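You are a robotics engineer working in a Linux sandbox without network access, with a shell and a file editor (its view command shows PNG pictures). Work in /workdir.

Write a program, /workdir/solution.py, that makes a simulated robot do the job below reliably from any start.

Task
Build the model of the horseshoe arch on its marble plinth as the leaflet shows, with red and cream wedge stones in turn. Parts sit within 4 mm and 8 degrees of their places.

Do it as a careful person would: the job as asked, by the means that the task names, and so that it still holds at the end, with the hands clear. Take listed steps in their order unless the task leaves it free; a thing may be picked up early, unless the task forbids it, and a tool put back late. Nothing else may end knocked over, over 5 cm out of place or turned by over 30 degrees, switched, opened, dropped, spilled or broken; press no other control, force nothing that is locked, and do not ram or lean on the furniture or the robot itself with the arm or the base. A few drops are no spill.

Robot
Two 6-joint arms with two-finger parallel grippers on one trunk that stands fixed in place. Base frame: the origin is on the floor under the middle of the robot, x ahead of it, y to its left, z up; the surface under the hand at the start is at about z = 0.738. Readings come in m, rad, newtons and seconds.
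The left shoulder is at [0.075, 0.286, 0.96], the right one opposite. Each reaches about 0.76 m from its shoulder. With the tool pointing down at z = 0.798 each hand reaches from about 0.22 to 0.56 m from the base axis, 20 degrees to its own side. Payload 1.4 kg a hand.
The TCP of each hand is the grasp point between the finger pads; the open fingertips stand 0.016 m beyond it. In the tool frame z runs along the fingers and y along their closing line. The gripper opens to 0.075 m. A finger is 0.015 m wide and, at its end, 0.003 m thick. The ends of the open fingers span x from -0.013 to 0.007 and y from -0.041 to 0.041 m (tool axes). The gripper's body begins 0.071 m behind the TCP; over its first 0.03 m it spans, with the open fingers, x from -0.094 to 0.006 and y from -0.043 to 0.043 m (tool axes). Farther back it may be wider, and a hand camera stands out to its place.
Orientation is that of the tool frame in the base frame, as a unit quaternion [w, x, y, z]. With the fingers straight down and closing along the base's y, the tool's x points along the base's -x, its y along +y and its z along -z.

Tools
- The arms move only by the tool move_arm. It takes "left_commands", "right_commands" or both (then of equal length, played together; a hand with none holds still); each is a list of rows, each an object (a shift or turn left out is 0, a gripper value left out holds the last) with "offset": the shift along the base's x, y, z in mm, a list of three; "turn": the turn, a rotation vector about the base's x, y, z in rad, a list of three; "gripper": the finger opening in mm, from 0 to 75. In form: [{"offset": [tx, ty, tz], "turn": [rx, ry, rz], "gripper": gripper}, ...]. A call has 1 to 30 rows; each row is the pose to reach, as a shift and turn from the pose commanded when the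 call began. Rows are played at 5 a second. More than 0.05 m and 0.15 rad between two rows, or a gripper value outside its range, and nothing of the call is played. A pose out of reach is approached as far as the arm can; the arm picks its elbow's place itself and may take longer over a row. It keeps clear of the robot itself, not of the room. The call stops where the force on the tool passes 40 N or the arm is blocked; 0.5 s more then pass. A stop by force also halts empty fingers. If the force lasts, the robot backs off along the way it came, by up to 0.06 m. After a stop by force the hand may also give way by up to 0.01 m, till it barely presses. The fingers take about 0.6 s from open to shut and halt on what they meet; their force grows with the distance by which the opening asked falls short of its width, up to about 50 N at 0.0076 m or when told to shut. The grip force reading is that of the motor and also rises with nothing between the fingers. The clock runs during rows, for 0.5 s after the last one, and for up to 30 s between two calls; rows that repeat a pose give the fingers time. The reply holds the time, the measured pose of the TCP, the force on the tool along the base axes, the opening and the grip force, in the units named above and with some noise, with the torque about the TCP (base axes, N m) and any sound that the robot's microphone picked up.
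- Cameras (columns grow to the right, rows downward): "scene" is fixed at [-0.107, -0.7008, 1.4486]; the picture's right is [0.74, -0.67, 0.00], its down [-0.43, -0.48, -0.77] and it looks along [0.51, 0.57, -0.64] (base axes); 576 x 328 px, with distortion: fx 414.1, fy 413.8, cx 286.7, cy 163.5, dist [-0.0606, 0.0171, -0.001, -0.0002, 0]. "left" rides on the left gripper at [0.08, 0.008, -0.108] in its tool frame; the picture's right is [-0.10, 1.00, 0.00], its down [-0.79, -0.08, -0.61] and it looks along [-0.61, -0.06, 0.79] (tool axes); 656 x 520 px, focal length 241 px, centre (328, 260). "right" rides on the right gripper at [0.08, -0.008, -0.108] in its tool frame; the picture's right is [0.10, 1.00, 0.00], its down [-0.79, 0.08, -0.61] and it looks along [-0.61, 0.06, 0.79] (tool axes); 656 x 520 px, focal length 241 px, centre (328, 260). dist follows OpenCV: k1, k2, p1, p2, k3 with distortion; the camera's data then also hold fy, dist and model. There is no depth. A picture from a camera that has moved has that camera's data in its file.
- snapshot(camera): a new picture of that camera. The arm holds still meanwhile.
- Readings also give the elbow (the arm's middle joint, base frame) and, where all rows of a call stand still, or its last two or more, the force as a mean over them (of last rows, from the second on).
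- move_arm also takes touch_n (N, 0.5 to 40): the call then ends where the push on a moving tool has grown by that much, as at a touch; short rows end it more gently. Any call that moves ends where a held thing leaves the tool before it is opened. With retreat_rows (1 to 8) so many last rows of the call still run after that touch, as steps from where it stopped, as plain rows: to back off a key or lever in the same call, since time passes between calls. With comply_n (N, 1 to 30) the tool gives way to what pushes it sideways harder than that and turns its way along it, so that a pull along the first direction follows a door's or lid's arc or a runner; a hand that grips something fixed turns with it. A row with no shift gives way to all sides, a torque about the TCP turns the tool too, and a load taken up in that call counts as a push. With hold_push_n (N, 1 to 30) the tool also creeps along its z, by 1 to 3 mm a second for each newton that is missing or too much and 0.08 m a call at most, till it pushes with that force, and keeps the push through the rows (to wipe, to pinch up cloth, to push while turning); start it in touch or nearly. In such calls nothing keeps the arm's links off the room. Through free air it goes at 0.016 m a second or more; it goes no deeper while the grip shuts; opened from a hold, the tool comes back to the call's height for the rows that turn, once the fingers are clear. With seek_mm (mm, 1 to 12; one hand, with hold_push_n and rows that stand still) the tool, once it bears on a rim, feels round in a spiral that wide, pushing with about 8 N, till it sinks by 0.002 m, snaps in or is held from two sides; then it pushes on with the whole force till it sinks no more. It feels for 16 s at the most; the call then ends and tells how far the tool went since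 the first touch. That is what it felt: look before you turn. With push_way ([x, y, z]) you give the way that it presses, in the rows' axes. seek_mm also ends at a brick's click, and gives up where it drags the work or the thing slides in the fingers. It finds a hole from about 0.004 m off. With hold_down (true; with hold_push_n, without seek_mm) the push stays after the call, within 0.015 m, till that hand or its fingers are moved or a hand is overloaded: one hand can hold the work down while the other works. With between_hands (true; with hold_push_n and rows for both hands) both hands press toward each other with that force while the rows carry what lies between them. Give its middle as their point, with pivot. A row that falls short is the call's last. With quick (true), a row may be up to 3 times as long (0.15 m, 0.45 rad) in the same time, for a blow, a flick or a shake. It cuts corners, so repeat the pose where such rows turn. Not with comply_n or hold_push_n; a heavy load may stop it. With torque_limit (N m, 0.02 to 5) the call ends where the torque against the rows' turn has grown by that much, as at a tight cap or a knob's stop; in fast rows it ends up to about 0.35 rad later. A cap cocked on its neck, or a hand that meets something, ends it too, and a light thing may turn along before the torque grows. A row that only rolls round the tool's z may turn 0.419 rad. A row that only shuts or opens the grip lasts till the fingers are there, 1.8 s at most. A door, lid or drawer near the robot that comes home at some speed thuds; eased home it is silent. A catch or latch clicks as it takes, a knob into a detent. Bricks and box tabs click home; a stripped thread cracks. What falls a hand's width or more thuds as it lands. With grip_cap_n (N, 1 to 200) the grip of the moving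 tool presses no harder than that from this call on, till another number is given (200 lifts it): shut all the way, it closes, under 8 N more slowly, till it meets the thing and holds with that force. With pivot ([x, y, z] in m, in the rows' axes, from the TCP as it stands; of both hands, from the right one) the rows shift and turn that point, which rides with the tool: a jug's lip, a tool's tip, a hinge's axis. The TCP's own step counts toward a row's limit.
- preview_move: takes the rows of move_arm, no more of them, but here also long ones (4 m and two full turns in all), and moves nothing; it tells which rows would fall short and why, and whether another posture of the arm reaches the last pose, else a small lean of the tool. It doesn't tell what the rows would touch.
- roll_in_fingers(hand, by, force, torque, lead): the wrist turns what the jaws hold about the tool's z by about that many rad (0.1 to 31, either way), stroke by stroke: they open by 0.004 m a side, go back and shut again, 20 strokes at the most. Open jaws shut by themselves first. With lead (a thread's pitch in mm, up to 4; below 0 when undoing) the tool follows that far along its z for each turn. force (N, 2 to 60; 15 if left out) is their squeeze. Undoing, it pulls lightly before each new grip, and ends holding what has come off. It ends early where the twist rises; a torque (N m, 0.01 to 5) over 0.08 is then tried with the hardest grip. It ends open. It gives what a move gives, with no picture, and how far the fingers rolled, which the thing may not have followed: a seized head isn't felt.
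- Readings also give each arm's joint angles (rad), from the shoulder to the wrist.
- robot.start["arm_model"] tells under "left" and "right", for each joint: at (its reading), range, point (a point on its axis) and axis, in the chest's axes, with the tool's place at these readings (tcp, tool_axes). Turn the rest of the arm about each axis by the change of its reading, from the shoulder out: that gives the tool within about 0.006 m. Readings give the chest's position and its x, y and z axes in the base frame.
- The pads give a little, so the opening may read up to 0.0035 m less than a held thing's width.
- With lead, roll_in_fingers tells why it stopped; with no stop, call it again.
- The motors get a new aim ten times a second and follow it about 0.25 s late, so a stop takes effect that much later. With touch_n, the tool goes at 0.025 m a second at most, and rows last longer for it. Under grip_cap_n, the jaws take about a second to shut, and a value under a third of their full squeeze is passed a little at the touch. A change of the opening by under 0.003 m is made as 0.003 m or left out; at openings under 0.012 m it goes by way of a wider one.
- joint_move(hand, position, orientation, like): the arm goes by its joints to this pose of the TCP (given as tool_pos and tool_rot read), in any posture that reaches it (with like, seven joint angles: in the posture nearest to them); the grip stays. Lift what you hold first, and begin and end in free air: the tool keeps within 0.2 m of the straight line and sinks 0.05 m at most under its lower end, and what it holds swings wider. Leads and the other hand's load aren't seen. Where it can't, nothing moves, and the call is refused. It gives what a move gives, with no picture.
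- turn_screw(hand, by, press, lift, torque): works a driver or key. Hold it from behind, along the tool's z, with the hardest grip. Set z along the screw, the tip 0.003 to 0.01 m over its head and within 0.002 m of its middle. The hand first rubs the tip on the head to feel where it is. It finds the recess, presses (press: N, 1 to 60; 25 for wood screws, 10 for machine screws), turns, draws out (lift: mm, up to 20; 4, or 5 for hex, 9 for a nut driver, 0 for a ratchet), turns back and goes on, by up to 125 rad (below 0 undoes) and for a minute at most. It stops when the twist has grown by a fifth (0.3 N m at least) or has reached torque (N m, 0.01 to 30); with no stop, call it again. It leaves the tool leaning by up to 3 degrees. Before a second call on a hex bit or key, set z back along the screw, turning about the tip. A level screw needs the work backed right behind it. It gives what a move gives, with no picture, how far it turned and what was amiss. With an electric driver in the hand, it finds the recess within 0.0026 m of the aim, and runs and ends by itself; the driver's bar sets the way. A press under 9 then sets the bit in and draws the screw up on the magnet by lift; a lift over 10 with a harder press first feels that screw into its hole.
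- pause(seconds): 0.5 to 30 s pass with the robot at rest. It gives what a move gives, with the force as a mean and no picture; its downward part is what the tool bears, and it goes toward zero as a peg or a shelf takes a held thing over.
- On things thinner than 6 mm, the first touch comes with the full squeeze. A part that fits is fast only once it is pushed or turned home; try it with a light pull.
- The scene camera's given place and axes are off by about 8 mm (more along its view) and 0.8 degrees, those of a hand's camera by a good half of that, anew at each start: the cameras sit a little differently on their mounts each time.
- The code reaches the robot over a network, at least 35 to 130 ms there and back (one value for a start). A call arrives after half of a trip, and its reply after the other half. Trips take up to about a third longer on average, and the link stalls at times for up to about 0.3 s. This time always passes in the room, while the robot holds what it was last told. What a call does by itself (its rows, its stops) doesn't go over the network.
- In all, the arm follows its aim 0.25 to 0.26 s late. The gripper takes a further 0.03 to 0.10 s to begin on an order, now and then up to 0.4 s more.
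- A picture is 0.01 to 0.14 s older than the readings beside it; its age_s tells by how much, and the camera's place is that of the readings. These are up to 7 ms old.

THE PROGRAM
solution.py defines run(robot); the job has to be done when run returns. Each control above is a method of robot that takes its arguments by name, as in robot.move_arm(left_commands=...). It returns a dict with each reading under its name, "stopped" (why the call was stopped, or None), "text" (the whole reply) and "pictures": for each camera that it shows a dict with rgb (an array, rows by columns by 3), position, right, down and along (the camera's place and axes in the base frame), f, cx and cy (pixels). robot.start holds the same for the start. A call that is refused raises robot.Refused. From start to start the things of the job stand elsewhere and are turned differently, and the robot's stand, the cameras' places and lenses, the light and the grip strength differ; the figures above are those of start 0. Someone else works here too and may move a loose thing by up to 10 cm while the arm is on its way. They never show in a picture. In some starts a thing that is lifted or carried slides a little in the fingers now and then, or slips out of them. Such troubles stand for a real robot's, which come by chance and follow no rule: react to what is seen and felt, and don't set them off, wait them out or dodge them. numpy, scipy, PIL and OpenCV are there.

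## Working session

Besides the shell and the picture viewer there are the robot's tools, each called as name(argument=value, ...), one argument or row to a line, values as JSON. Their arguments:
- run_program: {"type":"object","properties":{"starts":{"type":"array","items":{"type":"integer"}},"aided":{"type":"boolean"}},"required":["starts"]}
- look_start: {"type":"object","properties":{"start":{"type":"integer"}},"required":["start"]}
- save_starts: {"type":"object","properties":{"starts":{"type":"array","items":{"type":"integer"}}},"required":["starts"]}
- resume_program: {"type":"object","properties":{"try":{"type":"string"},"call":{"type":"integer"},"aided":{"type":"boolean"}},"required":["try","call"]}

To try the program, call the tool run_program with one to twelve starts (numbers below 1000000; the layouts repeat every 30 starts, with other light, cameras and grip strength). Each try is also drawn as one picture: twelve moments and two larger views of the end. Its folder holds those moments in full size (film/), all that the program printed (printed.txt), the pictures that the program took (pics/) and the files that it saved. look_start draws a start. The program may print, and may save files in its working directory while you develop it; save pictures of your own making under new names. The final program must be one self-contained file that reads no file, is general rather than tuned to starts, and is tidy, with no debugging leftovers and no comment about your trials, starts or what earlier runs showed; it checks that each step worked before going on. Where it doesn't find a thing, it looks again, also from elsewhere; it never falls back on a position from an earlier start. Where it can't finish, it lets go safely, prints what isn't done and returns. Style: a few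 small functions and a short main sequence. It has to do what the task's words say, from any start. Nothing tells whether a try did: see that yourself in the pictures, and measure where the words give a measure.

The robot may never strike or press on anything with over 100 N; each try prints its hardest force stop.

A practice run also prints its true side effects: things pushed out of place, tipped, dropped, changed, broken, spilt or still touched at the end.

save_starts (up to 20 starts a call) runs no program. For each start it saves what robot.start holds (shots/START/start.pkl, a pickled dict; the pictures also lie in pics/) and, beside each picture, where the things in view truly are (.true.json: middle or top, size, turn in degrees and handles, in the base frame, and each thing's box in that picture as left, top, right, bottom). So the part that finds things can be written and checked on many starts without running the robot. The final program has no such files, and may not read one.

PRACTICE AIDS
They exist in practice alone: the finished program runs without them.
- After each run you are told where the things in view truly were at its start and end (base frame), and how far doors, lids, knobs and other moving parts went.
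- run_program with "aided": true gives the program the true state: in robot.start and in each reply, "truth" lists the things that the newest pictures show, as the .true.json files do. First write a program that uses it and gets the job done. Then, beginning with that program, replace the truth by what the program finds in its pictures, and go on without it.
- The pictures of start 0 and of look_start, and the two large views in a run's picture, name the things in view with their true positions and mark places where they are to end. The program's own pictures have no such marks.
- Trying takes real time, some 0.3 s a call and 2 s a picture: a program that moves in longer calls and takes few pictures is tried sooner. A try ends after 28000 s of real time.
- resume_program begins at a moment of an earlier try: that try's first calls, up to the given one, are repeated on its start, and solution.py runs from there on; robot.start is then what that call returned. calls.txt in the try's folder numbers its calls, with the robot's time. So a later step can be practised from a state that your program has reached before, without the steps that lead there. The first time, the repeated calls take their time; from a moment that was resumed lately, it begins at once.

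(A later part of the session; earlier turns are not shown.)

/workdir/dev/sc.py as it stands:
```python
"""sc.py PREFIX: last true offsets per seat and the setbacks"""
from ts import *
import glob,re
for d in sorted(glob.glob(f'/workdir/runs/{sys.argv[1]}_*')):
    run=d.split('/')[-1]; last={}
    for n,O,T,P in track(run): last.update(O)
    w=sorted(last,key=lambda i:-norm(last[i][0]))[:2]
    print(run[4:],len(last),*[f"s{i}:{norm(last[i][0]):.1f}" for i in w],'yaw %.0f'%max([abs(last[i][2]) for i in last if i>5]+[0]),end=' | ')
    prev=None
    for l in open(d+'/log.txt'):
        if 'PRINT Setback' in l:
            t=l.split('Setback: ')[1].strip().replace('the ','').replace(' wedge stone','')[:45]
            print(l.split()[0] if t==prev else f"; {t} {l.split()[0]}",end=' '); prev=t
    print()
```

```bash
cd /workdir/dev; grep -c "60\.\] " ../runs/038_start103/log.txt; cp cfg0.json cfg.json; cat cfg.json
```

```text
2
{"max_time": 4500, "trace": ["survey", "look_at", "inspect", "pick", "place", "advance_to", "push_home", "set_aside", "make_room", "pull_rod", "draw_plinth_near", "fetch_shut_in", "shove", "raise_panel", "free"]}
```

run_program(
  starts=[212,213,214,215,216,217,218,219,220,221,222,223],
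  aided=true,
)

```text
start 212: the program ran to its end; ended at 1509 s after 696 calls; force stops 0; side effects: none; picture: runs/039_start212/film.png
truly, at the start (base frame, m): marble plinth middle [0.524, 0.047, 0.812], turned -125.0 degrees; column foot middle [0.528, 0.404, 0.74], turned 124.0 degrees; column shaft middle [0.435, 0.453, 0.767], turned -6.0 degrees; column capital middle [0.703, 0.401, 0.744], turned -175.0 degrees; springer block middle [0.488, 0.231, 0.75], turned -147.0 degrees; column foot middle [0.387, -0.338, 0.74], turned 179.0 degrees; column shaft middle [0.622, -0.165, 0.767], turned 109.0 degrees; column capital middle [0.636, -0.225, 0.744], turned 172.0 degrees; springer block middle [0.487, -0.139, 0.75], turned 59.0 degrees; tympanum panel middle [0.432, 0.538, 0.777], turned -159.0 degrees; red wedge stone middle [0.358, 0.217, 0.745], turned -110.0 degrees; cream wedge stone middle [0.396, -0.14, 0.745], turned -82.0 degrees; red wedge stone middle [0.629, 0.322, 0.745], turned -123.0 degrees; cream wedge stone middle [0.426, -0.248, 0.745], turned -110.0 degrees; red wedge stone middle [0.336, 0.019, 0.745], turned -74.0 degrees; cream wedge stone middle [0.455, 0.315, 0.745], turned -107.0 degrees
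truly, at the end (base frame, m): marble plinth middle [0.491, 0.062, 0.812], turned -141.0 degrees; column foot middle [0.546, 0.107, 0.762], turned -46.0 degrees; column shaft middle [0.436, 0.017, 0.805], turned -65.0 degrees; column capital middle [0.546, 0.107, 0.852], turned 156.0 degrees; springer block middle [0.438, 0.019, 0.882], turned -141.0 degrees; column foot middle [0.435, 0.016, 0.762], turned 84.0 degrees; column shaft middle [0.547, 0.108, 0.805], turned 119.0 degrees; column capital middle [0.435, 0.016, 0.852], turned -153.0 degrees; springer block middle [0.543, 0.105, 0.882], turned 40.0 degrees; tympanum panel middle [0.49, 0.062, 0.917], turned -140.0 degrees; red wedge stone middle [0.548, 0.109, 0.913], turned -141.0 degrees; cream wedge stone middle [0.51, 0.078, 0.969], turned 39.0 degrees; red wedge stone middle [0.454, 0.032, 0.956], turned -141.0 degrees; cream wedge stone middle [0.441, 0.022, 0.937], turned -140.0 degrees; red wedge stone middle [0.49, 0.062, 0.974], turned 39.0 degrees; cream wedge stone middle [0.54, 0.104, 0.937], turned -141.0 degrees
0 setbacks; calls 696 pics 234 cpu 223 MB 289 real 1819; The arch is built.

start 213: the program ran to its end; ended at 4524 s after 1836 calls; force stops 0; side effects: none; picture: runs/039_start213/film.png
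truly, at the start (base frame, m): marble plinth middle [0.605, 0.116, 0.821], turned -84.0 degrees; column foot middle [0.584, 0.389, 0.749], turned -99.0 degrees; column shaft middle [0.393, 0.157, 0.776], turned 53.0 degrees; column capital middle [0.647, 0.545, 0.754], turned -156.0 degrees; springer block middle [0.5, 0.45, 0.759], turned -152.0 degrees; column foot middle [0.719, -0.263, 0.749], turned -75.0 degrees; column shaft middle [0.563, -0.122, 0.776], turned 64.0 degrees; column capital middle [0.639, -0.168, 0.754], turned -146.0 degrees; springer block middle [0.561, -0.206, 0.759], turned 109.0 degrees; tympanum panel middle [0.478, 0.583, 0.786], turned 141.0 degrees; red wedge stone middle [0.465, 0.278, 0.754], turned -118.0 degrees; cream wedge stone middle [0.45, 0.036, 0.754], turned -63.0 degrees; red wedge stone middle [0.636, 0.342, 0.754], turned -95.0 degrees; cream wedge stone middle [0.487, -0.165, 0.754], turned -81.0 degrees; red wedge stone middle [0.461, 0.13, 0.754], turned -74.0 degrees; cream wedge stone middle [0.567, 0.31, 0.754], turned -120.0 degrees
truly, at the end (base frame, m): marble plinth middle [0.567, 0.117, 0.821], turned -82.0 degrees; column foot middle [0.555, 0.189, 0.771], turned -123.0 degrees; column shaft middle [0.555, 0.188, 0.814], turned 45.0 degrees; column capital middle [0.556, 0.188, 0.861], turned 138.0 degrees; springer block middle [0.556, 0.184, 0.891], turned 98.0 degrees; column foot middle [0.578, 0.046, 0.771], turned -38.0 degrees; column shaft middle [0.577, 0.046, 0.814], turned 87.0 degrees; column capital middle [0.576, 0.046, 0.861], turned 150.0 degrees; springer block middle [0.576, 0.05, 0.891], turned -81.0 degrees; tympanum panel middle [0.566, 0.117, 0.926], turned 99.0 degrees;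 red wedge stone middle [0.554, 0.188, 0.922], turned -81.0 degrees; cream wedge stone middle [0.45, 0.036, 0.754], turned -63.0 degrees; red wedge stone middle [0.573, 0.069, 0.965], turned 99.0 degrees; cream wedge stone middle [0.576, 0.053, 0.946], turned 98.0 degrees; red wedge stone middle [0.546, 0.545, 0.765], turned 133.0 degrees; cream wedge stone middle [0.567, 0.31, 0.754], turned -120.0 degrees
19 setbacks; calls 1836 pics 659 cpu 1349 MB 489 real 5214; stopped by dev

start 214: the program ran to its end; ended at 1347 s after 626 calls; force stops 0; side effects: none; picture: runs/039_start214/film.png
truly, at the start (base frame, m): marble plinth middle [0.507, 0.058, 0.825], turned -92.0 degrees; column foot middle [0.471, 0.549, 0.753], turned -80.0 degrees; column shaft middle [0.317, 0.328, 0.78], turned 56.0 degrees; column capital middle [0.509, 0.335, 0.757], turned -128.0 degrees; springer block middle [0.548, 0.508, 0.763], turned 34.0 degrees; column foot middle [0.507, -0.136, 0.753], turned 99.0 degrees; column shaft middle [0.563, -0.335, 0.78], turned -106.0 degrees; column capital middle [0.531, -0.235, 0.757], turned -58.0 degrees; springer block middle [0.547, -0.422, 0.763], turned 55.0 degrees; tympanum panel middle [0.402, 0.367, 0.79], turned 115.0 degrees; red wedge stone middle [0.352, 0.208, 0.758], turned -102.0 degrees; cream wedge stone middle [0.422, -0.156, 0.758], turned -109.0 degrees; red wedge stone middle [0.513, 0.243, 0.758], turned -79.0 degrees; cream wedge stone middle [0.337, -0.234, 0.758], turned -104.0 degrees; red wedge stone middle [0.367, 0.005, 0.758], turned -83.0 degrees; cream wedge stone middle [0.413, 0.229, 0.758], turned -95.0 degrees
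truly, at the end (base frame, m): marble plinth middle [0.466, 0.058, 0.825], turned -90.0 degrees; column foot middle [0.467, 0.13, 0.775], turned -124.0 degrees; column shaft middle [0.466, 0.13, 0.818], turned -31.0 degrees; column capital middle [0.465, 0.13, 0.865], turned -171.0 degrees; springer block middle [0.465, -0.01, 0.895], turned -90.0 degrees; column foot middle [0.465, -0.015, 0.775], turned -21.0 degrees; column shaft middle [0.465, -0.014, 0.818], turned -71.0 degrees; column capital middle [0.465, -0.015, 0.865], turned -43.0 degrees; springer block middle [0.466, 0.126, 0.895], turned 90.0 degrees; tympanum panel middle [0.465, 0.057, 0.93], turned 90.0 degrees; red wedge stone middle [0.464, 0.01, 0.969], turned 89.0 degrees; cream wedge stone middle [0.464, -0.007, 0.95], turned -91.0 degrees; red wedge stone middle [0.466, 0.131, 0.926], turned -91.0 degrees; cream wedge stone middle [0.465, 0.083, 0.982], turned 89.0 degrees; red wedge stone middle [0.465, 0.105, 0.969], turned 89.0 degrees; cream wedge stone middle [0.466, 0.122, 0.95], turned -91.0 degrees
2 setbacks; calls 626 pics 215 cpu 189 MB 254 real 1618; The arch is built.

start 215: the program ran to its end; ended at 1779 s after 810 calls; force stops 0; side effects: none; picture: runs/039_start215/film.png
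truly, at the start (base frame, m): marble plinth middle [0.475, 0.083, 0.827], turned -85.0 degrees; column foot middle [0.576, 0.05, 0.755], turned -113.0 degrees; column shaft middle [0.574, 0.22, 0.782], turned 67.0 degrees; column capital middle [0.47, 0.344, 0.759], turned 169.0 degrees; springer block middle [0.556, 0.428, 0.765], turned -134.0 degrees; column foot middle [0.656, -0.071, 0.755], turned 139.0 degrees; column shaft middle [0.468, -0.308, 0.782], turned 70.0 degrees; column capital middle [0.685, -0.237, 0.759], turned -138.0 degrees; springer block middle [0.537, -0.23, 0.765], turned 53.0 degrees; tympanum panel middle [0.312, 0.389, 0.792], turned -87.0 degrees; red wedge stone middle [0.327, 0.274, 0.76], turned -92.0 degrees; cream wedge stone middle [0.45, -0.104, 0.76], turned -119.0 degrees; red wedge stone middle [0.55, 0.294, 0.76], turned -112.0 degrees; cream wedge stone middle [0.463, -0.228, 0.76], turned -87.0 degrees; red wedge stone middle [0.368, 0.039, 0.76], turned -55.0 degrees; cream wedge stone middle [0.338, 0.197, 0.76], turned -103.0 degrees
truly, at the end (base frame, m): marble plinth middle [0.44, 0.158, 0.827], turned -81.0 degrees; column foot middle [0.451, 0.087, 0.777], turned -109.0 degrees; column shaft middle [0.429, 0.23, 0.82], turned 75.0 degrees; column capital middle [0.429, 0.23, 0.867], turned 160.0 degrees; springer block middle [0.429, 0.226, 0.897], turned 98.0 degrees; column foot middle [0.429, 0.229, 0.777], turned 171.0 degrees; column shaft middle [0.45, 0.087, 0.82], turned 133.0 degrees; column capital middle [0.45, 0.087, 0.867], turned -124.0 degrees; springer block middle [0.449, 0.092, 0.897], turned -82.0 degrees; tympanum panel middle [0.439, 0.158, 0.932], turned -81.0 degrees; red wedge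 stone middle [0.429, 0.231, 0.928], turned -81.0 degrees; cream wedge stone middle [0.443, 0.133, 0.984], turned 98.0 degrees; red wedge stone middle [0.433, 0.206, 0.971], turned -81.0 degrees; cream wedge stone middle [0.435, 0.184, 0.984], turned 99.0 degrees; red wedge stone middle [0.446, 0.111, 0.971], turned -82.0 degrees; cream wedge stone middle [0.429, 0.222, 0.952], turned -81.0 degrees
8 setbacks; calls 810 pics 281 cpu 342 MB 363 real 2184; The arch is built.

start 216: the program ran to its end; ended at 1162 s after 548 calls; force stops 0; side effects: none; picture: runs/039_start216/film.png
truly, at the start (base frame, m): marble plinth middle [0.479, -0.019, 0.816], turned -100.0 degrees; column foot middle [0.447, 0.36, 0.744], turned 95.0 degrees; column shaft middle [0.499, 0.237, 0.771], turned -129.0 degrees; column capital middle [0.599, 0.031, 0.749], turned 4.0 degrees; springer block middle [0.75, 0.371, 0.754], turned 1.0 degrees; column foot middle [0.51, -0.349, 0.744], turned -5.0 degrees; column shaft middle [0.679, -0.267, 0.771], turned 134.0 degrees; column capital middle [0.613, -0.176, 0.749], turned -88.0 degrees; springer block middle [0.469, -0.533, 0.754], turned 105.0 degrees; tympanum panel middle [0.543, 0.389, 0.781], turned -128.0 degrees; red wedge stone middle [0.37, 0.238, 0.749], turned -129.0 degrees; cream wedge stone middle [0.452, -0.204, 0.749], turned -98.0 degrees; red wedge stone middle [0.643, 0.166, 0.749], turned -89.0 degrees; cream wedge stone middle [0.33, -0.268, 0.749], turned -106.0 degrees; red wedge stone middle [0.35, -0.041, 0.749], turned -81.0 degrees; cream wedge stone middle [0.423, 0.175, 0.749], turned -93.0 degrees
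truly, at the end (base frame, m): marble plinth middle [0.479, -0.019, 0.816], turned -100.0 degrees; column foot middle [0.491, 0.051, 0.766], turned 64.0 degrees; column shaft middle [0.491, 0.052, 0.809], turned -152.0 degrees; column capital middle [0.491, 0.051, 0.856], turned 17.0 degrees; springer block middle [0.49, 0.048, 0.886], turned 81.0 degrees; column foot middle [0.467, -0.091, 0.766], turned 16.0 degrees; column shaft middle [0.467, -0.09, 0.809], turned 108.0 degrees; column capital middle [0.467, -0.09, 0.856], turned -85.0 degrees; springer block middle [0.467, -0.086, 0.886], turned -100.0 degrees; tympanum panel middle [0.479, -0.02, 0.921], turned 81.0 degrees; red wedge stone middle [0.491, 0.053, 0.917], turned -100.0 degrees; cream wedge stone middle [0.467, -0.084, 0.941], turned -100.0 degrees; red wedge stone middle [0.478, -0.02, 0.978], turned -100.0 degrees; cream wedge stone middle [0.482, 0.006, 0.973], turned 81.0 degrees; red wedge stone middle [0.471, -0.068, 0.96], turned -100.0 degrees; cream wedge stone middle [0.474, -0.046, 0.973], turned 81.0 degrees
1 setbacks; calls 548 pics 193 cpu 176 MB 277 real 1509; The arch is built.

start 217: the program ran to its end; ended at 1146 s after 542 calls; force stops 0; side effects: none; picture: runs/039_start217/film.png
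truly, at the start (base frame, m): marble plinth middle [0.474, 0.026, 0.813], turned -96.0 degrees; column foot middle [0.446, 0.279, 0.741], turned -150.0 degrees; column shaft middle [0.532, 0.213, 0.768], turned -132.0 degrees; column capital middle [0.424, 0.381, 0.745], turned 118.0 degrees; springer block middle [0.65, 0.408, 0.751], turned 107.0 degrees; column foot middle [0.424, -0.337, 0.741], turned -118.0 degrees; column shaft middle [0.532, -0.158, 0.768], turned 53.0 degrees; column capital middle [0.481, -0.222, 0.745], turned -177.0 degrees; springer block middle [0.353, -0.37, 0.751], turned 127.0 degrees; tympanum panel middle [0.319, 0.313, 0.777], turned -80.0 degrees; red wedge stone middle [0.31, 0.158, 0.746], turned -67.0 degrees; cream wedge stone middle [0.415, -0.164, 0.746], turned -99.0 degrees; red wedge stone middle [0.569, 0.28, 0.746], turned -102.0 degrees; cream wedge stone middle [0.405, -0.249, 0.746], turned -123.0 degrees; red wedge stone middle [0.479, -0.156, 0.746], turned -68.0 degrees; cream wedge stone middle [0.396, 0.198, 0.746], turned -82.0 degrees
truly, at the end (base frame, m): marble plinth middle [0.474, 0.026, 0.813], turned -96.0 degrees; column shaft middle [0.481, 0.098, 0.806], turned -136.0 degrees; column capital middle [0.481, 0.098, 0.853], turned 109.0 degrees; springer block middle [0.481, 0.094, 0.883], turned 85.0 degrees; column foot middle [0.466, -0.046, 0.763], turned 114.0 degrees; column shaft middle [0.466, -0.045, 0.806], turned 61.0 degrees; column capital middle [0.466, -0.046, 0.853], turned -174.0 degrees; springer block middle [0.466, -0.041, 0.883], turned -96.0 degrees; tympanum panel middle [0.473, 0.026, 0.918], turned -97.0 degrees; red wedge stone middle [0.482, 0.099, 0.914], turned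 -96.0 degrees; cream wedge stone middle [0.469, 0.001, 0.97], turned 83.0 degrees; red wedge stone middle [0.468, -0.021, 0.957], turned 83.0 degrees; cream wedge stone middle [0.465, -0.038, 0.938], turned -96.0 degrees; red wedge stone middle [0.478, 0.073, 0.957], turned 84.0 degrees; cream wedge stone middle [0.48, 0.09, 0.938], turned -96.0 degrees; red wedge stone middle [0.473, 0.026, 0.974], turned 83.0 degrees
1 setbacks; calls 542 pics 189 cpu 176 MB 297 real 1455; The arch is built.

start 218: the program ran to its end; ended at 4509 s after 1759 calls; force stops 0; side effects: arch wedge4 is still touched; picture: runs/039_start218/film.png
truly, at the start (base frame, m): marble plinth middle [0.498, -0.05, 0.826], turned -104.0 degrees; column foot middle [0.547, 0.173, 0.754], turned 56.0 degrees; column shaft middle [0.434, 0.362, 0.781], turned -95.0 degrees; column capital middle [0.586, 0.268, 0.758], turned 89.0 degrees; springer block middle [0.51, 0.381, 0.764], turned 8.0 degrees; column foot middle [0.606, -0.15, 0.754], turned -178.0 degrees; column shaft middle [0.625, -0.238, 0.781], turned 34.0 degrees; column capital middle [0.362, -0.198, 0.758], turned 8.0 degrees; springer block middle [0.459, -0.415, 0.764], turned -165.0 degrees; tympanum panel middle [0.351, 0.39, 0.791], turned 67.0 degrees; red wedge stone middle [0.447, 0.246, 0.759], turned -86.0 degrees; cream wedge stone middle [0.467, -0.272, 0.759], turned -118.0 degrees; red wedge stone middle [0.517, 0.256, 0.759], turned -83.0 degrees; cream wedge stone middle [0.366, -0.292, 0.759], turned -116.0 degrees; red wedge stone middle [0.387, -0.065, 0.759], turned -78.0 degrees; cream wedge stone middle [0.427, 0.168, 0.759], turned -102.0 degrees
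truly, at the end (base frame, m): marble plinth middle [0.498, -0.05, 0.826], turned -104.0 degrees; column foot middle [0.516, 0.021, 0.776], turned 85.0 degrees; column shaft middle [0.515, 0.02, 0.819], turned -113.0 degrees; column capital middle [0.516, 0.02, 0.866], turned 68.0 degrees; springer block middle [0.515, 0.016, 0.896], turned 76.0 degrees; column foot middle [0.48, -0.119, 0.776], turned -160.0 degrees; column shaft middle [0.481, -0.12, 0.819], turned 53.0 degrees; column capital middle [0.48, -0.12, 0.866], turned -25.0 degrees; springer block middle [0.482, -0.116, 0.896], turned -104.0 degrees; tympanum panel middle [0.498, -0.05, 0.931], turned -104.0 degrees; red wedge stone middle [0.516, 0.021, 0.927], turned -104.0 degrees; cream wedge stone middle [0.475, -0.273, 0.759], turned -119.0 degrees; red wedge stone middle [0.516, -0.344, 0.759], turned 91.0 degrees; cream wedge stone middle [0.483, -0.113, 0.951], turned -104.0 degrees; red wedge stone middle [0.456, -0.406, 0.796], turned -120.0 degrees; red wedge stone middle [0.51, -0.004, 0.97], turned 76.0 degrees
8 setbacks; calls 1759 pics 588 cpu 1345 MB 367 real 5205; stopped by dev

start 219: the program ran to its end; ended at 1064 s after 508 calls; force stops 0; side effects: none; picture: runs/039_start219/film.png
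truly, at the start (base frame, m): marble plinth middle [0.461, 0.027, 0.823], turned -94.0 degrees; column foot middle [0.489, 0.412, 0.751], turned -171.0 degrees; column shaft middle [0.408, 0.278, 0.778], turned 12.0 degrees; column capital middle [0.479, 0.278, 0.755], turned -117.0 degrees; springer block middle [0.331, 0.131, 0.761], turned 172.0 degrees; column foot middle [0.333, -0.327, 0.751], turned -49.0 degrees; column shaft middle [0.465, -0.412, 0.778], turned 92.0 degrees; column capital middle [0.34, -0.246, 0.755], turned 106.0 degrees; springer block middle [0.444, -0.318, 0.761], turned 146.0 degrees; tympanum panel middle [0.244, 0.443, 0.787], turned -82.0 degrees; red wedge stone middle [0.251, 0.19, 0.756], turned -93.0 degrees; cream wedge stone middle [0.33, -0.025, 0.756], turned -56.0 degrees; red wedge stone middle [0.423, 0.35, 0.756], turned -102.0 degrees; cream wedge stone middle [0.38, -0.156, 0.756], turned -89.0 degrees; red wedge stone middle [0.262, 0.007, 0.756], turned -76.0 degrees; cream wedge stone middle [0.316, 0.228, 0.756], turned -58.0 degrees
truly, at the end (base frame, m): marble plinth middle [0.461, 0.027, 0.823], turned -94.0 degrees; column foot middle [0.465, 0.099, 0.773], turned 142.0 degrees; column shaft middle [0.465, 0.099, 0.816], turned -3.0 degrees; column capital middle [0.466, 0.099, 0.863], turned -148.0 degrees; springer block middle [0.465, 0.095, 0.893], turned 86.0 degrees; column foot middle [0.457, -0.045, 0.773], turned -161.0 degrees; column shaft middle [0.456, -0.046, 0.816], turned 127.0 degrees; column capital middle [0.456, -0.045, 0.863], turned 49.0 degrees; springer block middle [0.456, -0.041, 0.893], turned -93.0 degrees; tympanum panel middle [0.461, 0.026, 0.928], turned 86.0 degrees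; red wedge stone middle [0.461, 0.027, 0.985], turned 86.0 degrees; cream wedge stone middle [0.463, 0.052, 0.98], turned 86.0 degrees; red wedge stone middle [0.465, 0.1, 0.924], turned -93.0 degrees; cream wedge stone middle [0.457, -0.038, 0.948], turned -94.0 degrees; red wedge stone middle [0.457, -0.021, 0.967], turned -94.0 degrees; cream wedge stone middle [0.465, 0.09, 0.948], turned -93.0 degrees
0 setbacks; calls 508 pics 178 cpu 149 MB 268 real 1365; The arch is built.

start 220: the program ran to its end; ended at 1657 s after 764 calls; force stops 0; side effects: none; picture: runs/039_start220/film.png
truly, at the start (base frame, m): marble plinth middle [0.537, 0.043, 0.829], turned -98.0 degrees; column foot middle [0.754, 0.336, 0.757], turned 72.0 degrees; column shaft middle [0.616, -0.06, 0.784], turned 74.0 degrees; column capital middle [0.492, 0.419, 0.761], turned 36.0 degrees; springer block middle [0.461, 0.313, 0.767], turned 68.0 degrees; column foot middle [0.522, -0.237, 0.757], turned -102.0 degrees; column shaft middle [0.488, -0.368, 0.784], turned -4.0 degrees; column capital middle [0.343, -0.22, 0.761], turned 53.0 degrees; springer block middle [0.589, -0.323, 0.767], turned -116.0 degrees; tympanum panel middle [0.63, 0.392, 0.793], turned -109.0 degrees; red wedge stone middle [0.439, 0.156, 0.761], turned -86.0 degrees; cream wedge stone middle [0.451, -0.204, 0.761], turned -127.0 degrees; red wedge stone middle [0.575, 0.255, 0.761], turned -128.0 degrees; cream wedge stone middle [0.462, -0.307, 0.761], turned -117.0 degrees; red wedge stone middle [0.493, -0.131, 0.761], turned -90.0 degrees; cream wedge stone middle [0.441, 0.243, 0.761], turned -96.0 degrees
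truly, at the end (base frame, m): marble plinth middle [0.517, 0.052, 0.829], turned -88.0 degrees; column foot middle [0.515, 0.124, 0.779], turned 44.0 degrees; column shaft middle [0.514, 0.124, 0.822], turned 91.0 degrees; column capital middle [0.515, 0.124, 0.869], turned -20.0 degrees; springer block middle [0.515, 0.12, 0.899], turned 92.0 degrees; column foot middle [0.519, -0.02, 0.779], turned -98.0 degrees; column shaft middle [0.519, -0.02, 0.822], turned 42.0 degrees; column capital middle [0.519, -0.02, 0.869], turned 7.0 degrees; springer block middle [0.519, -0.016, 0.899], turned -88.0 degrees; tympanum panel middle [0.517, 0.051, 0.933], turned 92.0 degrees; red wedge stone middle [0.513, 0.127, 0.929], turned -88.0 degrees; cream wedge stone middle [0.518, -0.013, 0.953], turned 92.0 degrees; red wedge stone middle [0.517, 0.051, 0.99], turned 92.0 degrees; cream wedge stone middle [0.517, 0.026, 0.985], turned 92.0 degrees; red wedge stone middle [0.519, 0.004, 0.973], turned -88.0 degrees; cream wedge stone middle [0.514, 0.116, 0.953], turned -88.0 degrees
1 setbacks; calls 764 pics 262 cpu 270 MB 298 real 2026; The arch is built.

start 221: the program ran to its end; ended at 1271 s after 587 calls; force stops 0; side effects: none; picture: runs/039_start221/film.png
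truly, at the start (base frame, m): marble plinth middle [0.435, 0.118, 0.814], turned 121.0 degrees; column foot middle [0.302, 0.39, 0.742], turned -161.0 degrees; column shaft middle [0.611, 0.546, 0.769], turned -15.0 degrees; column capital middle [0.482, 0.517, 0.746], turned 73.0 degrees; springer block middle [0.641, 0.352, 0.752], turned 157.0 degrees; column foot middle [0.501, -0.285, 0.742], turned -147.0 degrees; column shaft middle [0.279, 0.253, 0.769], turned -22.0 degrees; column capital middle [0.239, -0.151, 0.746], turned 90.0 degrees; springer block middle [0.322, -0.309, 0.752], turned 41.0 degrees; tympanum panel middle [0.328, 0.538, 0.779], turned -123.0 degrees; red wedge stone middle [0.39, 0.379, 0.747], turned -74.0 degrees; cream wedge stone middle [0.313, -0.089, 0.747], turned -76.0 degrees; red wedge stone middle [0.527, 0.399, 0.747], turned -101.0 degrees; cream wedge stone middle [0.383, -0.171, 0.747], turned -71.0 degrees; red wedge stone middle [0.265, 0.098, 0.747], turned -80.0 degrees; cream wedge stone middle [0.449, 0.333, 0.747], turned -82.0 degrees
truly, at the end (base frame, m): marble plinth middle [0.435, 0.118, 0.814], turned 121.0 degrees; column foot middle [0.398, 0.18, 0.764], turned 124.0 degrees; column shaft middle [0.473, 0.056, 0.807], turned -65.0 degrees; column capital middle [0.398, 0.18, 0.854], turned 21.0 degrees; springer block middle [0.399, 0.176, 0.884], turned 122.0 degrees; column foot middle [0.472, 0.056, 0.764], turned -132.0 degrees; column shaft middle [0.397, 0.18, 0.807], turned -131.0 degrees; column capital middle [0.473, 0.056, 0.854], turned 133.0 degrees; springer block middle [0.47, 0.06, 0.884], turned -59.0 degrees; tympanum panel middle [0.435, 0.118, 0.919], turned 122.0 degrees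; red wedge stone middle [0.396, 0.18, 0.915], turned -58.0 degrees; cream wedge stone middle [0.448, 0.096, 0.971], turned -59.0 degrees; red wedge stone middle [0.41, 0.158, 0.958], turned -58.0 degrees; cream wedge stone middle [0.422, 0.14, 0.971], turned -58.0 degrees; red wedge stone middle [0.474, 0.055, 0.915], turned -59.0 degrees; cream wedge stone middle [0.468, 0.063, 0.939], turned 121.0 degrees
1 setbacks; calls 587 pics 211 cpu 240 MB 269 real 1711; The arch is built.

start 222: the program ran to its end; ended at 1051 s after 502 calls; force stops 0; side effects: none; picture: runs/039_start222/film.png
truly, at the start (base frame, m): marble plinth middle [0.484, 0.04, 0.814], turned -85.0 degrees; column foot middle [0.366, 0.325, 0.742], turned 50.0 degrees; column shaft middle [0.488, 0.259, 0.769], turned -43.0 degrees; column capital middle [0.528, 0.338, 0.746], turned -137.0 degrees; springer block middle [0.654, 0.36, 0.752], turned -40.0 degrees; column foot middle [0.434, -0.343, 0.742], turned -101.0 degrees; column shaft middle [0.596, -0.113, 0.769], turned 47.0 degrees; column capital middle [0.511, -0.171, 0.746], turned 88.0 degrees; springer block middle [0.65, -0.306, 0.752], turned 42.0 degrees; tympanum panel middle [0.448, 0.424, 0.779], turned -97.0 degrees; red wedge stone middle [0.381, 0.226, 0.747], turned -72.0 degrees; cream wedge stone middle [0.432, -0.151, 0.747], turned -91.0 degrees; red wedge stone middle [0.629, 0.241, 0.747], turned -70.0 degrees; cream wedge stone middle [0.418, -0.27, 0.747], turned -67.0 degrees; red wedge stone middle [0.379, -0.071, 0.747], turned -76.0 degrees; cream wedge stone middle [0.439, 0.229, 0.747], turned -91.0 degrees
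truly, at the end (base frame, m): marble plinth middle [0.484, 0.04, 0.814], turned -85.0 degrees; column foot middle [0.479, 0.112, 0.764], turned 23.0 degrees; column shaft middle [0.478, 0.112, 0.807], turned -62.0 degrees; column capital middle [0.478, 0.112, 0.854], turned -159.0 degrees; springer block middle [0.489, -0.027, 0.884], turned -85.0 degrees; column foot middle [0.49, -0.031, 0.764], turned -82.0 degrees; column shaft middle [0.49, -0.032, 0.807], turned 55.0 degrees; column capital middle [0.49, -0.032, 0.854], turned 137.0 degrees; springer block middle [0.478, 0.107, 0.884], turned 95.0 degrees; tympanum panel middle [0.484, 0.04, 0.919], turned 95.0 degrees; red wedge stone middle [0.478, 0.113, 0.915], turned -86.0 degrees; cream wedge stone middle [0.482, 0.065, 0.971], turned 95.0 degrees; red wedge stone middle [0.485, 0.04, 0.976], turned 94.0 degrees; cream wedge stone middle [0.49, -0.024, 0.939], turned -85.0 degrees; red wedge stone middle [0.49, -0.034, 0.915], turned -85.0 degrees; cream wedge stone middle [0.486, 0.014, 0.971], turned 95.0 degrees
0 setbacks; calls 502 pics 175 cpu 144 MB 269 real 1318; The arch is built.

start 223: the program ran to its end; ended at 1759 s after 858 calls; force stops 0; side effects: none; picture: runs/039_start223/film.png
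truly, at the start (base frame, m): marble plinth middle [0.517, -0.072, 0.82], turned -85.0 degrees; column foot middle [0.638, 0.109, 0.748], turned -142.0 degrees; column shaft middle [0.546, 0.121, 0.775], turned 10.0 degrees; column capital middle [0.576, 0.301, 0.752], turned 172.0 degrees; springer block middle [0.65, 0.348, 0.758], turned 144.0 degrees; column foot middle [0.55, -0.258, 0.748], turned 20.0 degrees; column shaft middle [0.417, -0.418, 0.775], turned 126.0 degrees; column capital middle [0.65, -0.249, 0.752], turned 33.0 degrees; springer block middle [0.546, -0.45, 0.758], turned 109.0 degrees; tympanum panel middle [0.368, 0.309, 0.785], turned -146.0 degrees; red wedge stone middle [0.38, 0.123, 0.753], turned -60.0 degrees; cream wedge stone middle [0.499, -0.325, 0.753], turned -103.0 degrees; red wedge stone middle [0.587, 0.215, 0.753], turned -56.0 degrees; cream wedge stone middle [0.472, -0.249, 0.753], turned -59.0 degrees; red wedge stone middle [0.405, -0.156, 0.753], turned -57.0 degrees; cream wedge stone middle [0.491, 0.142, 0.753], turned -78.0 degrees
truly, at the end (base frame, m): marble plinth middle [0.506, -0.076, 0.82], turned -96.0 degrees; column foot middle [0.514, -0.004, 0.77], turned 173.0 degrees; column shaft middle [0.514, -0.004, 0.813], turned -5.0 degrees; column capital middle [0.514, -0.004, 0.86], turned 100.0 degrees; springer block middle [0.513, -0.009, 0.89], turned 84.0 degrees; column foot middle [0.499, -0.147, 0.77], turned -121.0 degrees; column shaft middle [0.498, -0.148, 0.813], turned 164.0 degrees; column capital middle [0.498, -0.148, 0.86], turned 11.0 degrees; springer block middle [0.499, -0.144, 0.89], turned -96.0 degrees; tympanum panel middle [0.507, -0.077, 0.925], turned 84.0 degrees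; red wedge stone middle [0.513, -0.002, 0.921], turned -95.0 degrees; cream wedge stone middle [0.5, -0.141, 0.945], turned -96.0 degrees; red wedge stone middle [0.502, -0.124, 0.964], turned -96.0 degrees; cream wedge stone middle [0.512, -0.012, 0.945], turned 85.0 degrees; red wedge stone middle [0.507, -0.076, 0.982], turned 84.0 degrees; cream wedge stone middle [0.504, -0.102, 0.977], turned -96.0 degrees
8 setbacks; calls 858 pics 310 cpu 241 MB 274 real 2454; The arch is built.
```

```bash
cd /workdir/dev; export OMP_NUM_THREADS=1; python sc.py 039 | cut -c1-420; grep -E "  (pick|place) St|PRINT" ../runs/039_start218/log.txt | cut -c1-125 | awk 'NR>38' | head -42
```

```text
start212 16 s12:1.9 s14:1.5 yaw 1 | 
start213 12 s10:3.2 s1:2.1 yaw 1 | ; hand does not get to its place 33 63 75 ; column capital slid in fingers 230 251 327 348 367 ; red is not where it was 979 1078 1367 ; a red was not found 1467 1518 1568 1620 1676 1726 1780 1836 
start214 15 s11:2.2 s13:2.1 yaw 1 | ; tympanum panel slid in fingers 324 ; red slipped out of fingers 484 
start215 15 s6:1.7 s13:1.5 yaw 1 | ; red slipped out of fingers 427 ; red slid in fingers 458 ; model does not show where it was 462 ; red does not show where it was 477 ; red is not where it was 485 493 496 ; red slipped out of fingers 749 
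start216 17 s15:2.1 s13:2.1 yaw 1 | ; column shaft slipped out of fingers 121 
start217 16 s15:2.4 s11:2.3 yaw 1 | ; red slipped out of fingers 405 
start218 12 s1:1.3 s0:1.0 yaw 0 | ; red slipped out of fingers 732 ; red is not where it was 852 889 967 1100 1218 ; hand does not get to its place 1336 ; red slipped out of fingers 1723 
start219 15 s10:1.3 s8:1.2 yaw 1 | 
start220 16 s10:2.6 s11:1.6 yaw 0 | ; red slipped out of fingers 36 
start221 16 s10:1.6 s9:1.6 yaw 1 | ; column shaft slipped out of fingers 94 
start222 15 s9:1.5 s1:1.3 yaw 1 | 
start223 16 s10:1.7 s8:1.6 yaw 1 | ; column capital slid in fingers 240 ; tympanum panel did not go in 341 ; model does not show where it was 345 ; springer block seems to have moved 356 ; tympanum panel did not go in 389 404 421 438 
 494   990  151  pick St(red [373.  58. 751.]) 1192 right tilt 32 grip [ 3.5  0.  14. ] w30 cost 2.7 q [ 67.  62.  71.  49. 1
 504  1020  157  place St(red [ 446. -372.  751.]) 1681 right tilt 32 grip [-20.7  -0.3  15.4] w29 cost 3.3 q [-32.  42. 106.
 512  1045  163  pick St(red [ 446. -374.  751.]) 846 right tilt 44 grip [0. 0. 4.] w30 cost 1.8 q [-25.  40. 108.  27.  45. 
 520  1066  166  place St(red [ 542. -288.  751.]) 1681 right tilt 44 grip [0.6 0.1 5.1] w30 cost 3.5 q [ -9.  49.  92.  20. 
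 527  1078  169  pick St(red [ 541. -289.  751.]) 892 right tilt 32 grip [0. 0. 4.] w30 cost 1.9 q [-14.  52.  92.  25.  58. 
 535  1098  172  place St(red [ 446. -372.  751.]) 1681 right tilt 32 grip [-0.1 -0.1  5.5] w30 cost 3.4 q [-28.  61.  75.  6
 542  1111  176  pick St(red [ 446. -373.  751.]) 891 right tilt 26 grip [0. 0. 4.] w30 cost 3.3 q [-26.  57.  80.  55.  66. 
 550  1128  179  place St(red [ 374. -240.  751.]) 1681 right tilt 25 grip [-0.4 -0.1  4.9] w30 cost 3.4 q [ 33.  33. 126.  2
 558  1147  183  pick St(red [ 375. -240.  751.]) 846 right tilt 44 grip [0. 0. 4.] w30 cost 1.8 q [ 28.  29. 127.  21. 132. 
 566  1168  187  place St(red [ 506. -336.  751.]) 1681 right tilt 43 grip [0.4 0.  5.2] w30 cost 3.7 q [-17.  46.  97.  25. 
 573  1185  191  pick St(red [ 505. -338.  751.]) 892 right tilt 32 grip [0. 0. 4.] w30 cost 1.7 q [-22.  50.  97.  27.  58. 
 581  1206  195  place St(red [ 506. -336.  751.]) 1681 right tilt 32 grip [ 0.6 -0.1  5.8] w30 cost 3.6 q [-22.  50.  97.  2
 588  1218  199  pick St(red [ 507. -338.  751.]) 891 right tilt 26 grip [0. 0. 4.] w30 cost 3.3 q [-20.  48.  96.  30.  64. 
 596  1235  203  place St(red [ 386. -312.  751.]) 1681 right tilt 25 grip [1.  0.  5.7] w30 cost 3.6 q [-22.  42. 109.  38. 
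 603  1248  209  pick St(red [ 387. -313.  751.]) 892 right tilt 32 grip [0. 0. 4.] w30 cost 3.2 q [-24.  46. 105.  42.  60. 
 611  1266  213  place St(red [ 386. -312.  751.]) 1681 right tilt 33 grip [-0.3 -0.1  5.1] w30 cost 3.7 q [-27.  34. 131.  1
 618  1279  217  pick St(red [ 385. -313.  751.]) 845 right tilt 50 grip [0. 0. 4.] w30 cost 1.8 q [-22.  29. 132.   9.  40. 
 628  1305  222  place St(red [ 386. -312.  751.]) 1681 right tilt 50 grip [ 0.3 -0.   5.1] w30 cost 3.9 q [ 17.  27. 136.   
 635  1321  225  pick St(red [ 386. -313.  751.]) 892 right tilt 32 grip [0. 0. 4.] w30 cost 1.8 q [  22.   32.  135.    7.  
 643  1343  229  place St(red [ 542. -288.  751.]) 1681 right tilt 33 grip [0.3 0.  1.8] w30 cost 3.7 q [-14.  53.  92.  24. 
 651  1363  235  pick St(red [ 542. -290.  751.]) 891 right tilt 26 grip [0. 0. 4.] w30 cost 3.5 q [-13.  52.  90.  29.  64. 
 659  1381  239  place St(red [ 386. -312.  751.]) 1681 right tilt 25 grip [-0.1 -0.1  5.3] w30 cost 3.7 q [-17.  53.  88.  5
 666  1396  245  pick St(red [ 386. -313.  751.]) 892 right tilt 32 grip [0. 0. 4.] w30 cost 3.3 q [-18.  58.  81.  65.  69. 
 676  1418  249  place St(red [ 338. -144.  751.]) 1681 right tilt 32 grip [1.  0.1 4.2] w30 cost 3.9 q [ 52.  43. 111.  38. 
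 684  1438  254  pick St(red [ 338. -143.  751.]) 5 left tilt 50 grip [0. 0. 4.] w30 cost 1.8 q [ 58.  42. 114. -28.  87.  -1
 695  1470  260  place St(red [ 338. -144.  751.]) 840 left tilt 50 grip [ 0.2 -0.   3.2] w30 cost 4.1 q [ 65.  45. 106. -16.
 702  1484  264  pick St(red [ 337. -145.  751.]) 892 right tilt 32 grip [0. 0. 4.] w30 cost 1.7 q [ 54.  31. 136.   7. 120. 
 712  1515  270  place St(red [ 386. -312.  751.]) 1681 right tilt 32 grip [ 0.5 -0.1  4.3] w30 cost 3.8 q [  22.   33.  134.
 719  1528  275  pick St(red [ 386. -312.  751.]) 65 left tilt 50 grip [0. 0. 9.] w30 cost 2.8 q [62. 76. 44.  9. 91.  2.]
 732  1567  278  PRINT Setback: the red wedge stone slipped out of the fingers
 741  1587  288  pick St(red [ 382. -309.  751.]) 907 right tilt 38 grip [0. 0. 9.] w30 cost 2.8 q [ 13.  24. 134.   9. 125. 
 749  1611  295  place St(red [ 374. -240.  751.]) 1681 right tilt 37 grip [ 0.6  0.1 11. ] w30 cost 3.9 q [ -3.  21. 140.  -
 756  1627  300  pick St(red [ 373. -241.  751.]) 892 right tilt 32 grip [0. 0. 4.] w30 cost 1.9 q [-14.  29. 141.  -0.  58. 
 764  1650  305  place St(red [ 374. -240.  751.]) 1681 right tilt 32 grip [0. 0. 4.] w30 cost 3.9 q [-13.  29. 143.  -3.  58
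 771  1663  311  pick St(red [ 373. -240.  751.]) 892 right tilt 32 grip [0. 0. 4.] w30 cost 2.1 q [-13.  29. 143.  -3.  59. 
 779  1680  314  place St(red [ 374. -240.  751.]) 1681 right tilt 32 grip [-0.  -0.   3.5] w30 cost 3.9 q [-13.  29. 143.  -
 786  1693  320  pick St(red [ 374. -240.  751.]) 892 right tilt 32 grip [0. 0. 4.] w30 cost 2.0 q [-13.  29. 142.  -2.  59. 
 794  1711  324  place St(red [ 374. -240.  751.]) 1681 right tilt 32 grip [-0.3 -0.   3.5] w30 cost 3.9 q [-13.  29. 143.  -
 801  1723  333  pick St(red [ 374. -240.  751.]) 847 right tilt 38 grip [0. 0. 4.] w30 cost 2.1 q [ -2.  21. 140.  -2.  56. 
 809  1750  337  place St(red [ 338. -144.  751.]) 1681 right tilt 37 grip [-1.4 -0.1  4.3] w30 cost 3.9 q [ 16.  24. 134.  1
 816  1764  344  pick St(red [ 340. -142.  751.]) 892 right tilt 32 grip [0. 0. 4.] w30 cost 1.7 q [  5.  33. 133.  11.  57. 
 824  1787  349  place St(red [ 506. -336.  751.]) 1681 right tilt 32 grip [0.4 0.  4.1] w30 cost 3.9 q [-21.  69.  58.  65. 
```

```bash
cd /workdir/dev; export OMP_NUM_THREADS=1; awk '$1>=470 && $1<=560' ../runs/039_start218/log.txt | grep -vE "pic[0-9]|== adv|  pick St|  place St" | cut -c1-190 | head -50
```

```text
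 470   939  139  plan_transfer [left right] [red[467. 299.]] [seat13] 
 470   939  141   -> [[St(red [467. 299. 788.]) St(red [470. 300. 751.]) St(red [374.  60. 751.]) St(red [479. -99. 962.])] [840 11 1133]]
 477   951  143  plan_transfer [left right] [red[470. 300.] red[379. -67.]] [seat13] 
 477   951  145   -> [[St(red [470. 300. 751.]) St(red [374.  60. 757.]) St(red [479. -99. 962.])] [6 899]]
 487   975  146  plan_transfer [left right] [red[467. 300.]] [seat13] 
 487   975  148   -> [[St(red [467. 300. 789.]) St(red [374.  60. 751.]) St(red [ 479. -100.  962.])] [840 1133]]
 494   990  149  plan_transfer [left right] [red[373.  58.] red[380. -67.]] [seat13] 
 494   990  151   -> [[St(red [373.  58. 751.]) St(red [479. -99. 962.])] [1192]]
 498  1008  153   find_plinth 
 504  1020  154   find_plinth 
 504  1020  155  plan_transfer [left right] [red[369.  59.]] [seat13] 
 504  1020  157   -> [[St(red [369.  59. 764.]) St(red [ 446. -372.  751.]) St(red [479. -99. 962.])] [1681 1133]]
 512  1045  160  plan_transfer [left right] [red[ 446. -374.] red[380. -67.]] [seat13] 
 512  1045  163   -> [[St(red [ 446. -374.  751.]) St(red [ 374. -240.  757.]) St(red [480. -99. 962.])] [846 899]]
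 520  1066  163  plan_transfer [left right] [red[ 445. -374.]] [seat13] 
 520  1066  166   -> [[St(red [ 445. -374.  788.]) St(red [ 542. -288.  751.]) St(red [479. -98. 962.])] [1681 1133]]
 527  1078  167  plan_transfer [left right] [red[ 541. -289.] red[380. -66.]] [seat13] 
 527  1078  169   -> [[St(red [ 541. -289.  751.]) St(red [ 446. -372.  757.]) St(red [480. -98. 962.])] [892 899]]
 535  1098  170  plan_transfer [left right] [red[ 541. -288.]] [seat13] 
 535  1098  172   -> [[St(red [ 541. -288.  788.]) St(red [ 446. -372.  751.]) St(red [480. -98. 962.])] [1681 1133]]
 542  1111  173  plan_transfer [left right] [red[ 446. -373.] red[380. -66.]] [seat13] 
 542  1111  176   -> [[St(red [ 446. -373.  751.]) St(red [ 374. -240.  757.]) St(red [480. -98. 962.])] [891 899]]
 550  1128  177  plan_transfer [left right] [red[ 444. -372.]] [seat13] 
 550  1128  179   -> [[St(red [ 444. -372.  788.]) St(red [ 374. -240.  751.]) St(red [480. -98. 962.])] [1681 1133]]
 558  1147  181  plan_transfer [left right] [red[ 375. -240.] red[380. -66.]] [seat13] 
 558  1147  183   -> [[St(red [ 375. -240.  751.]) St(red [374.  60. 757.]) St(red [480. -98. 962.])] [846 840]]
```

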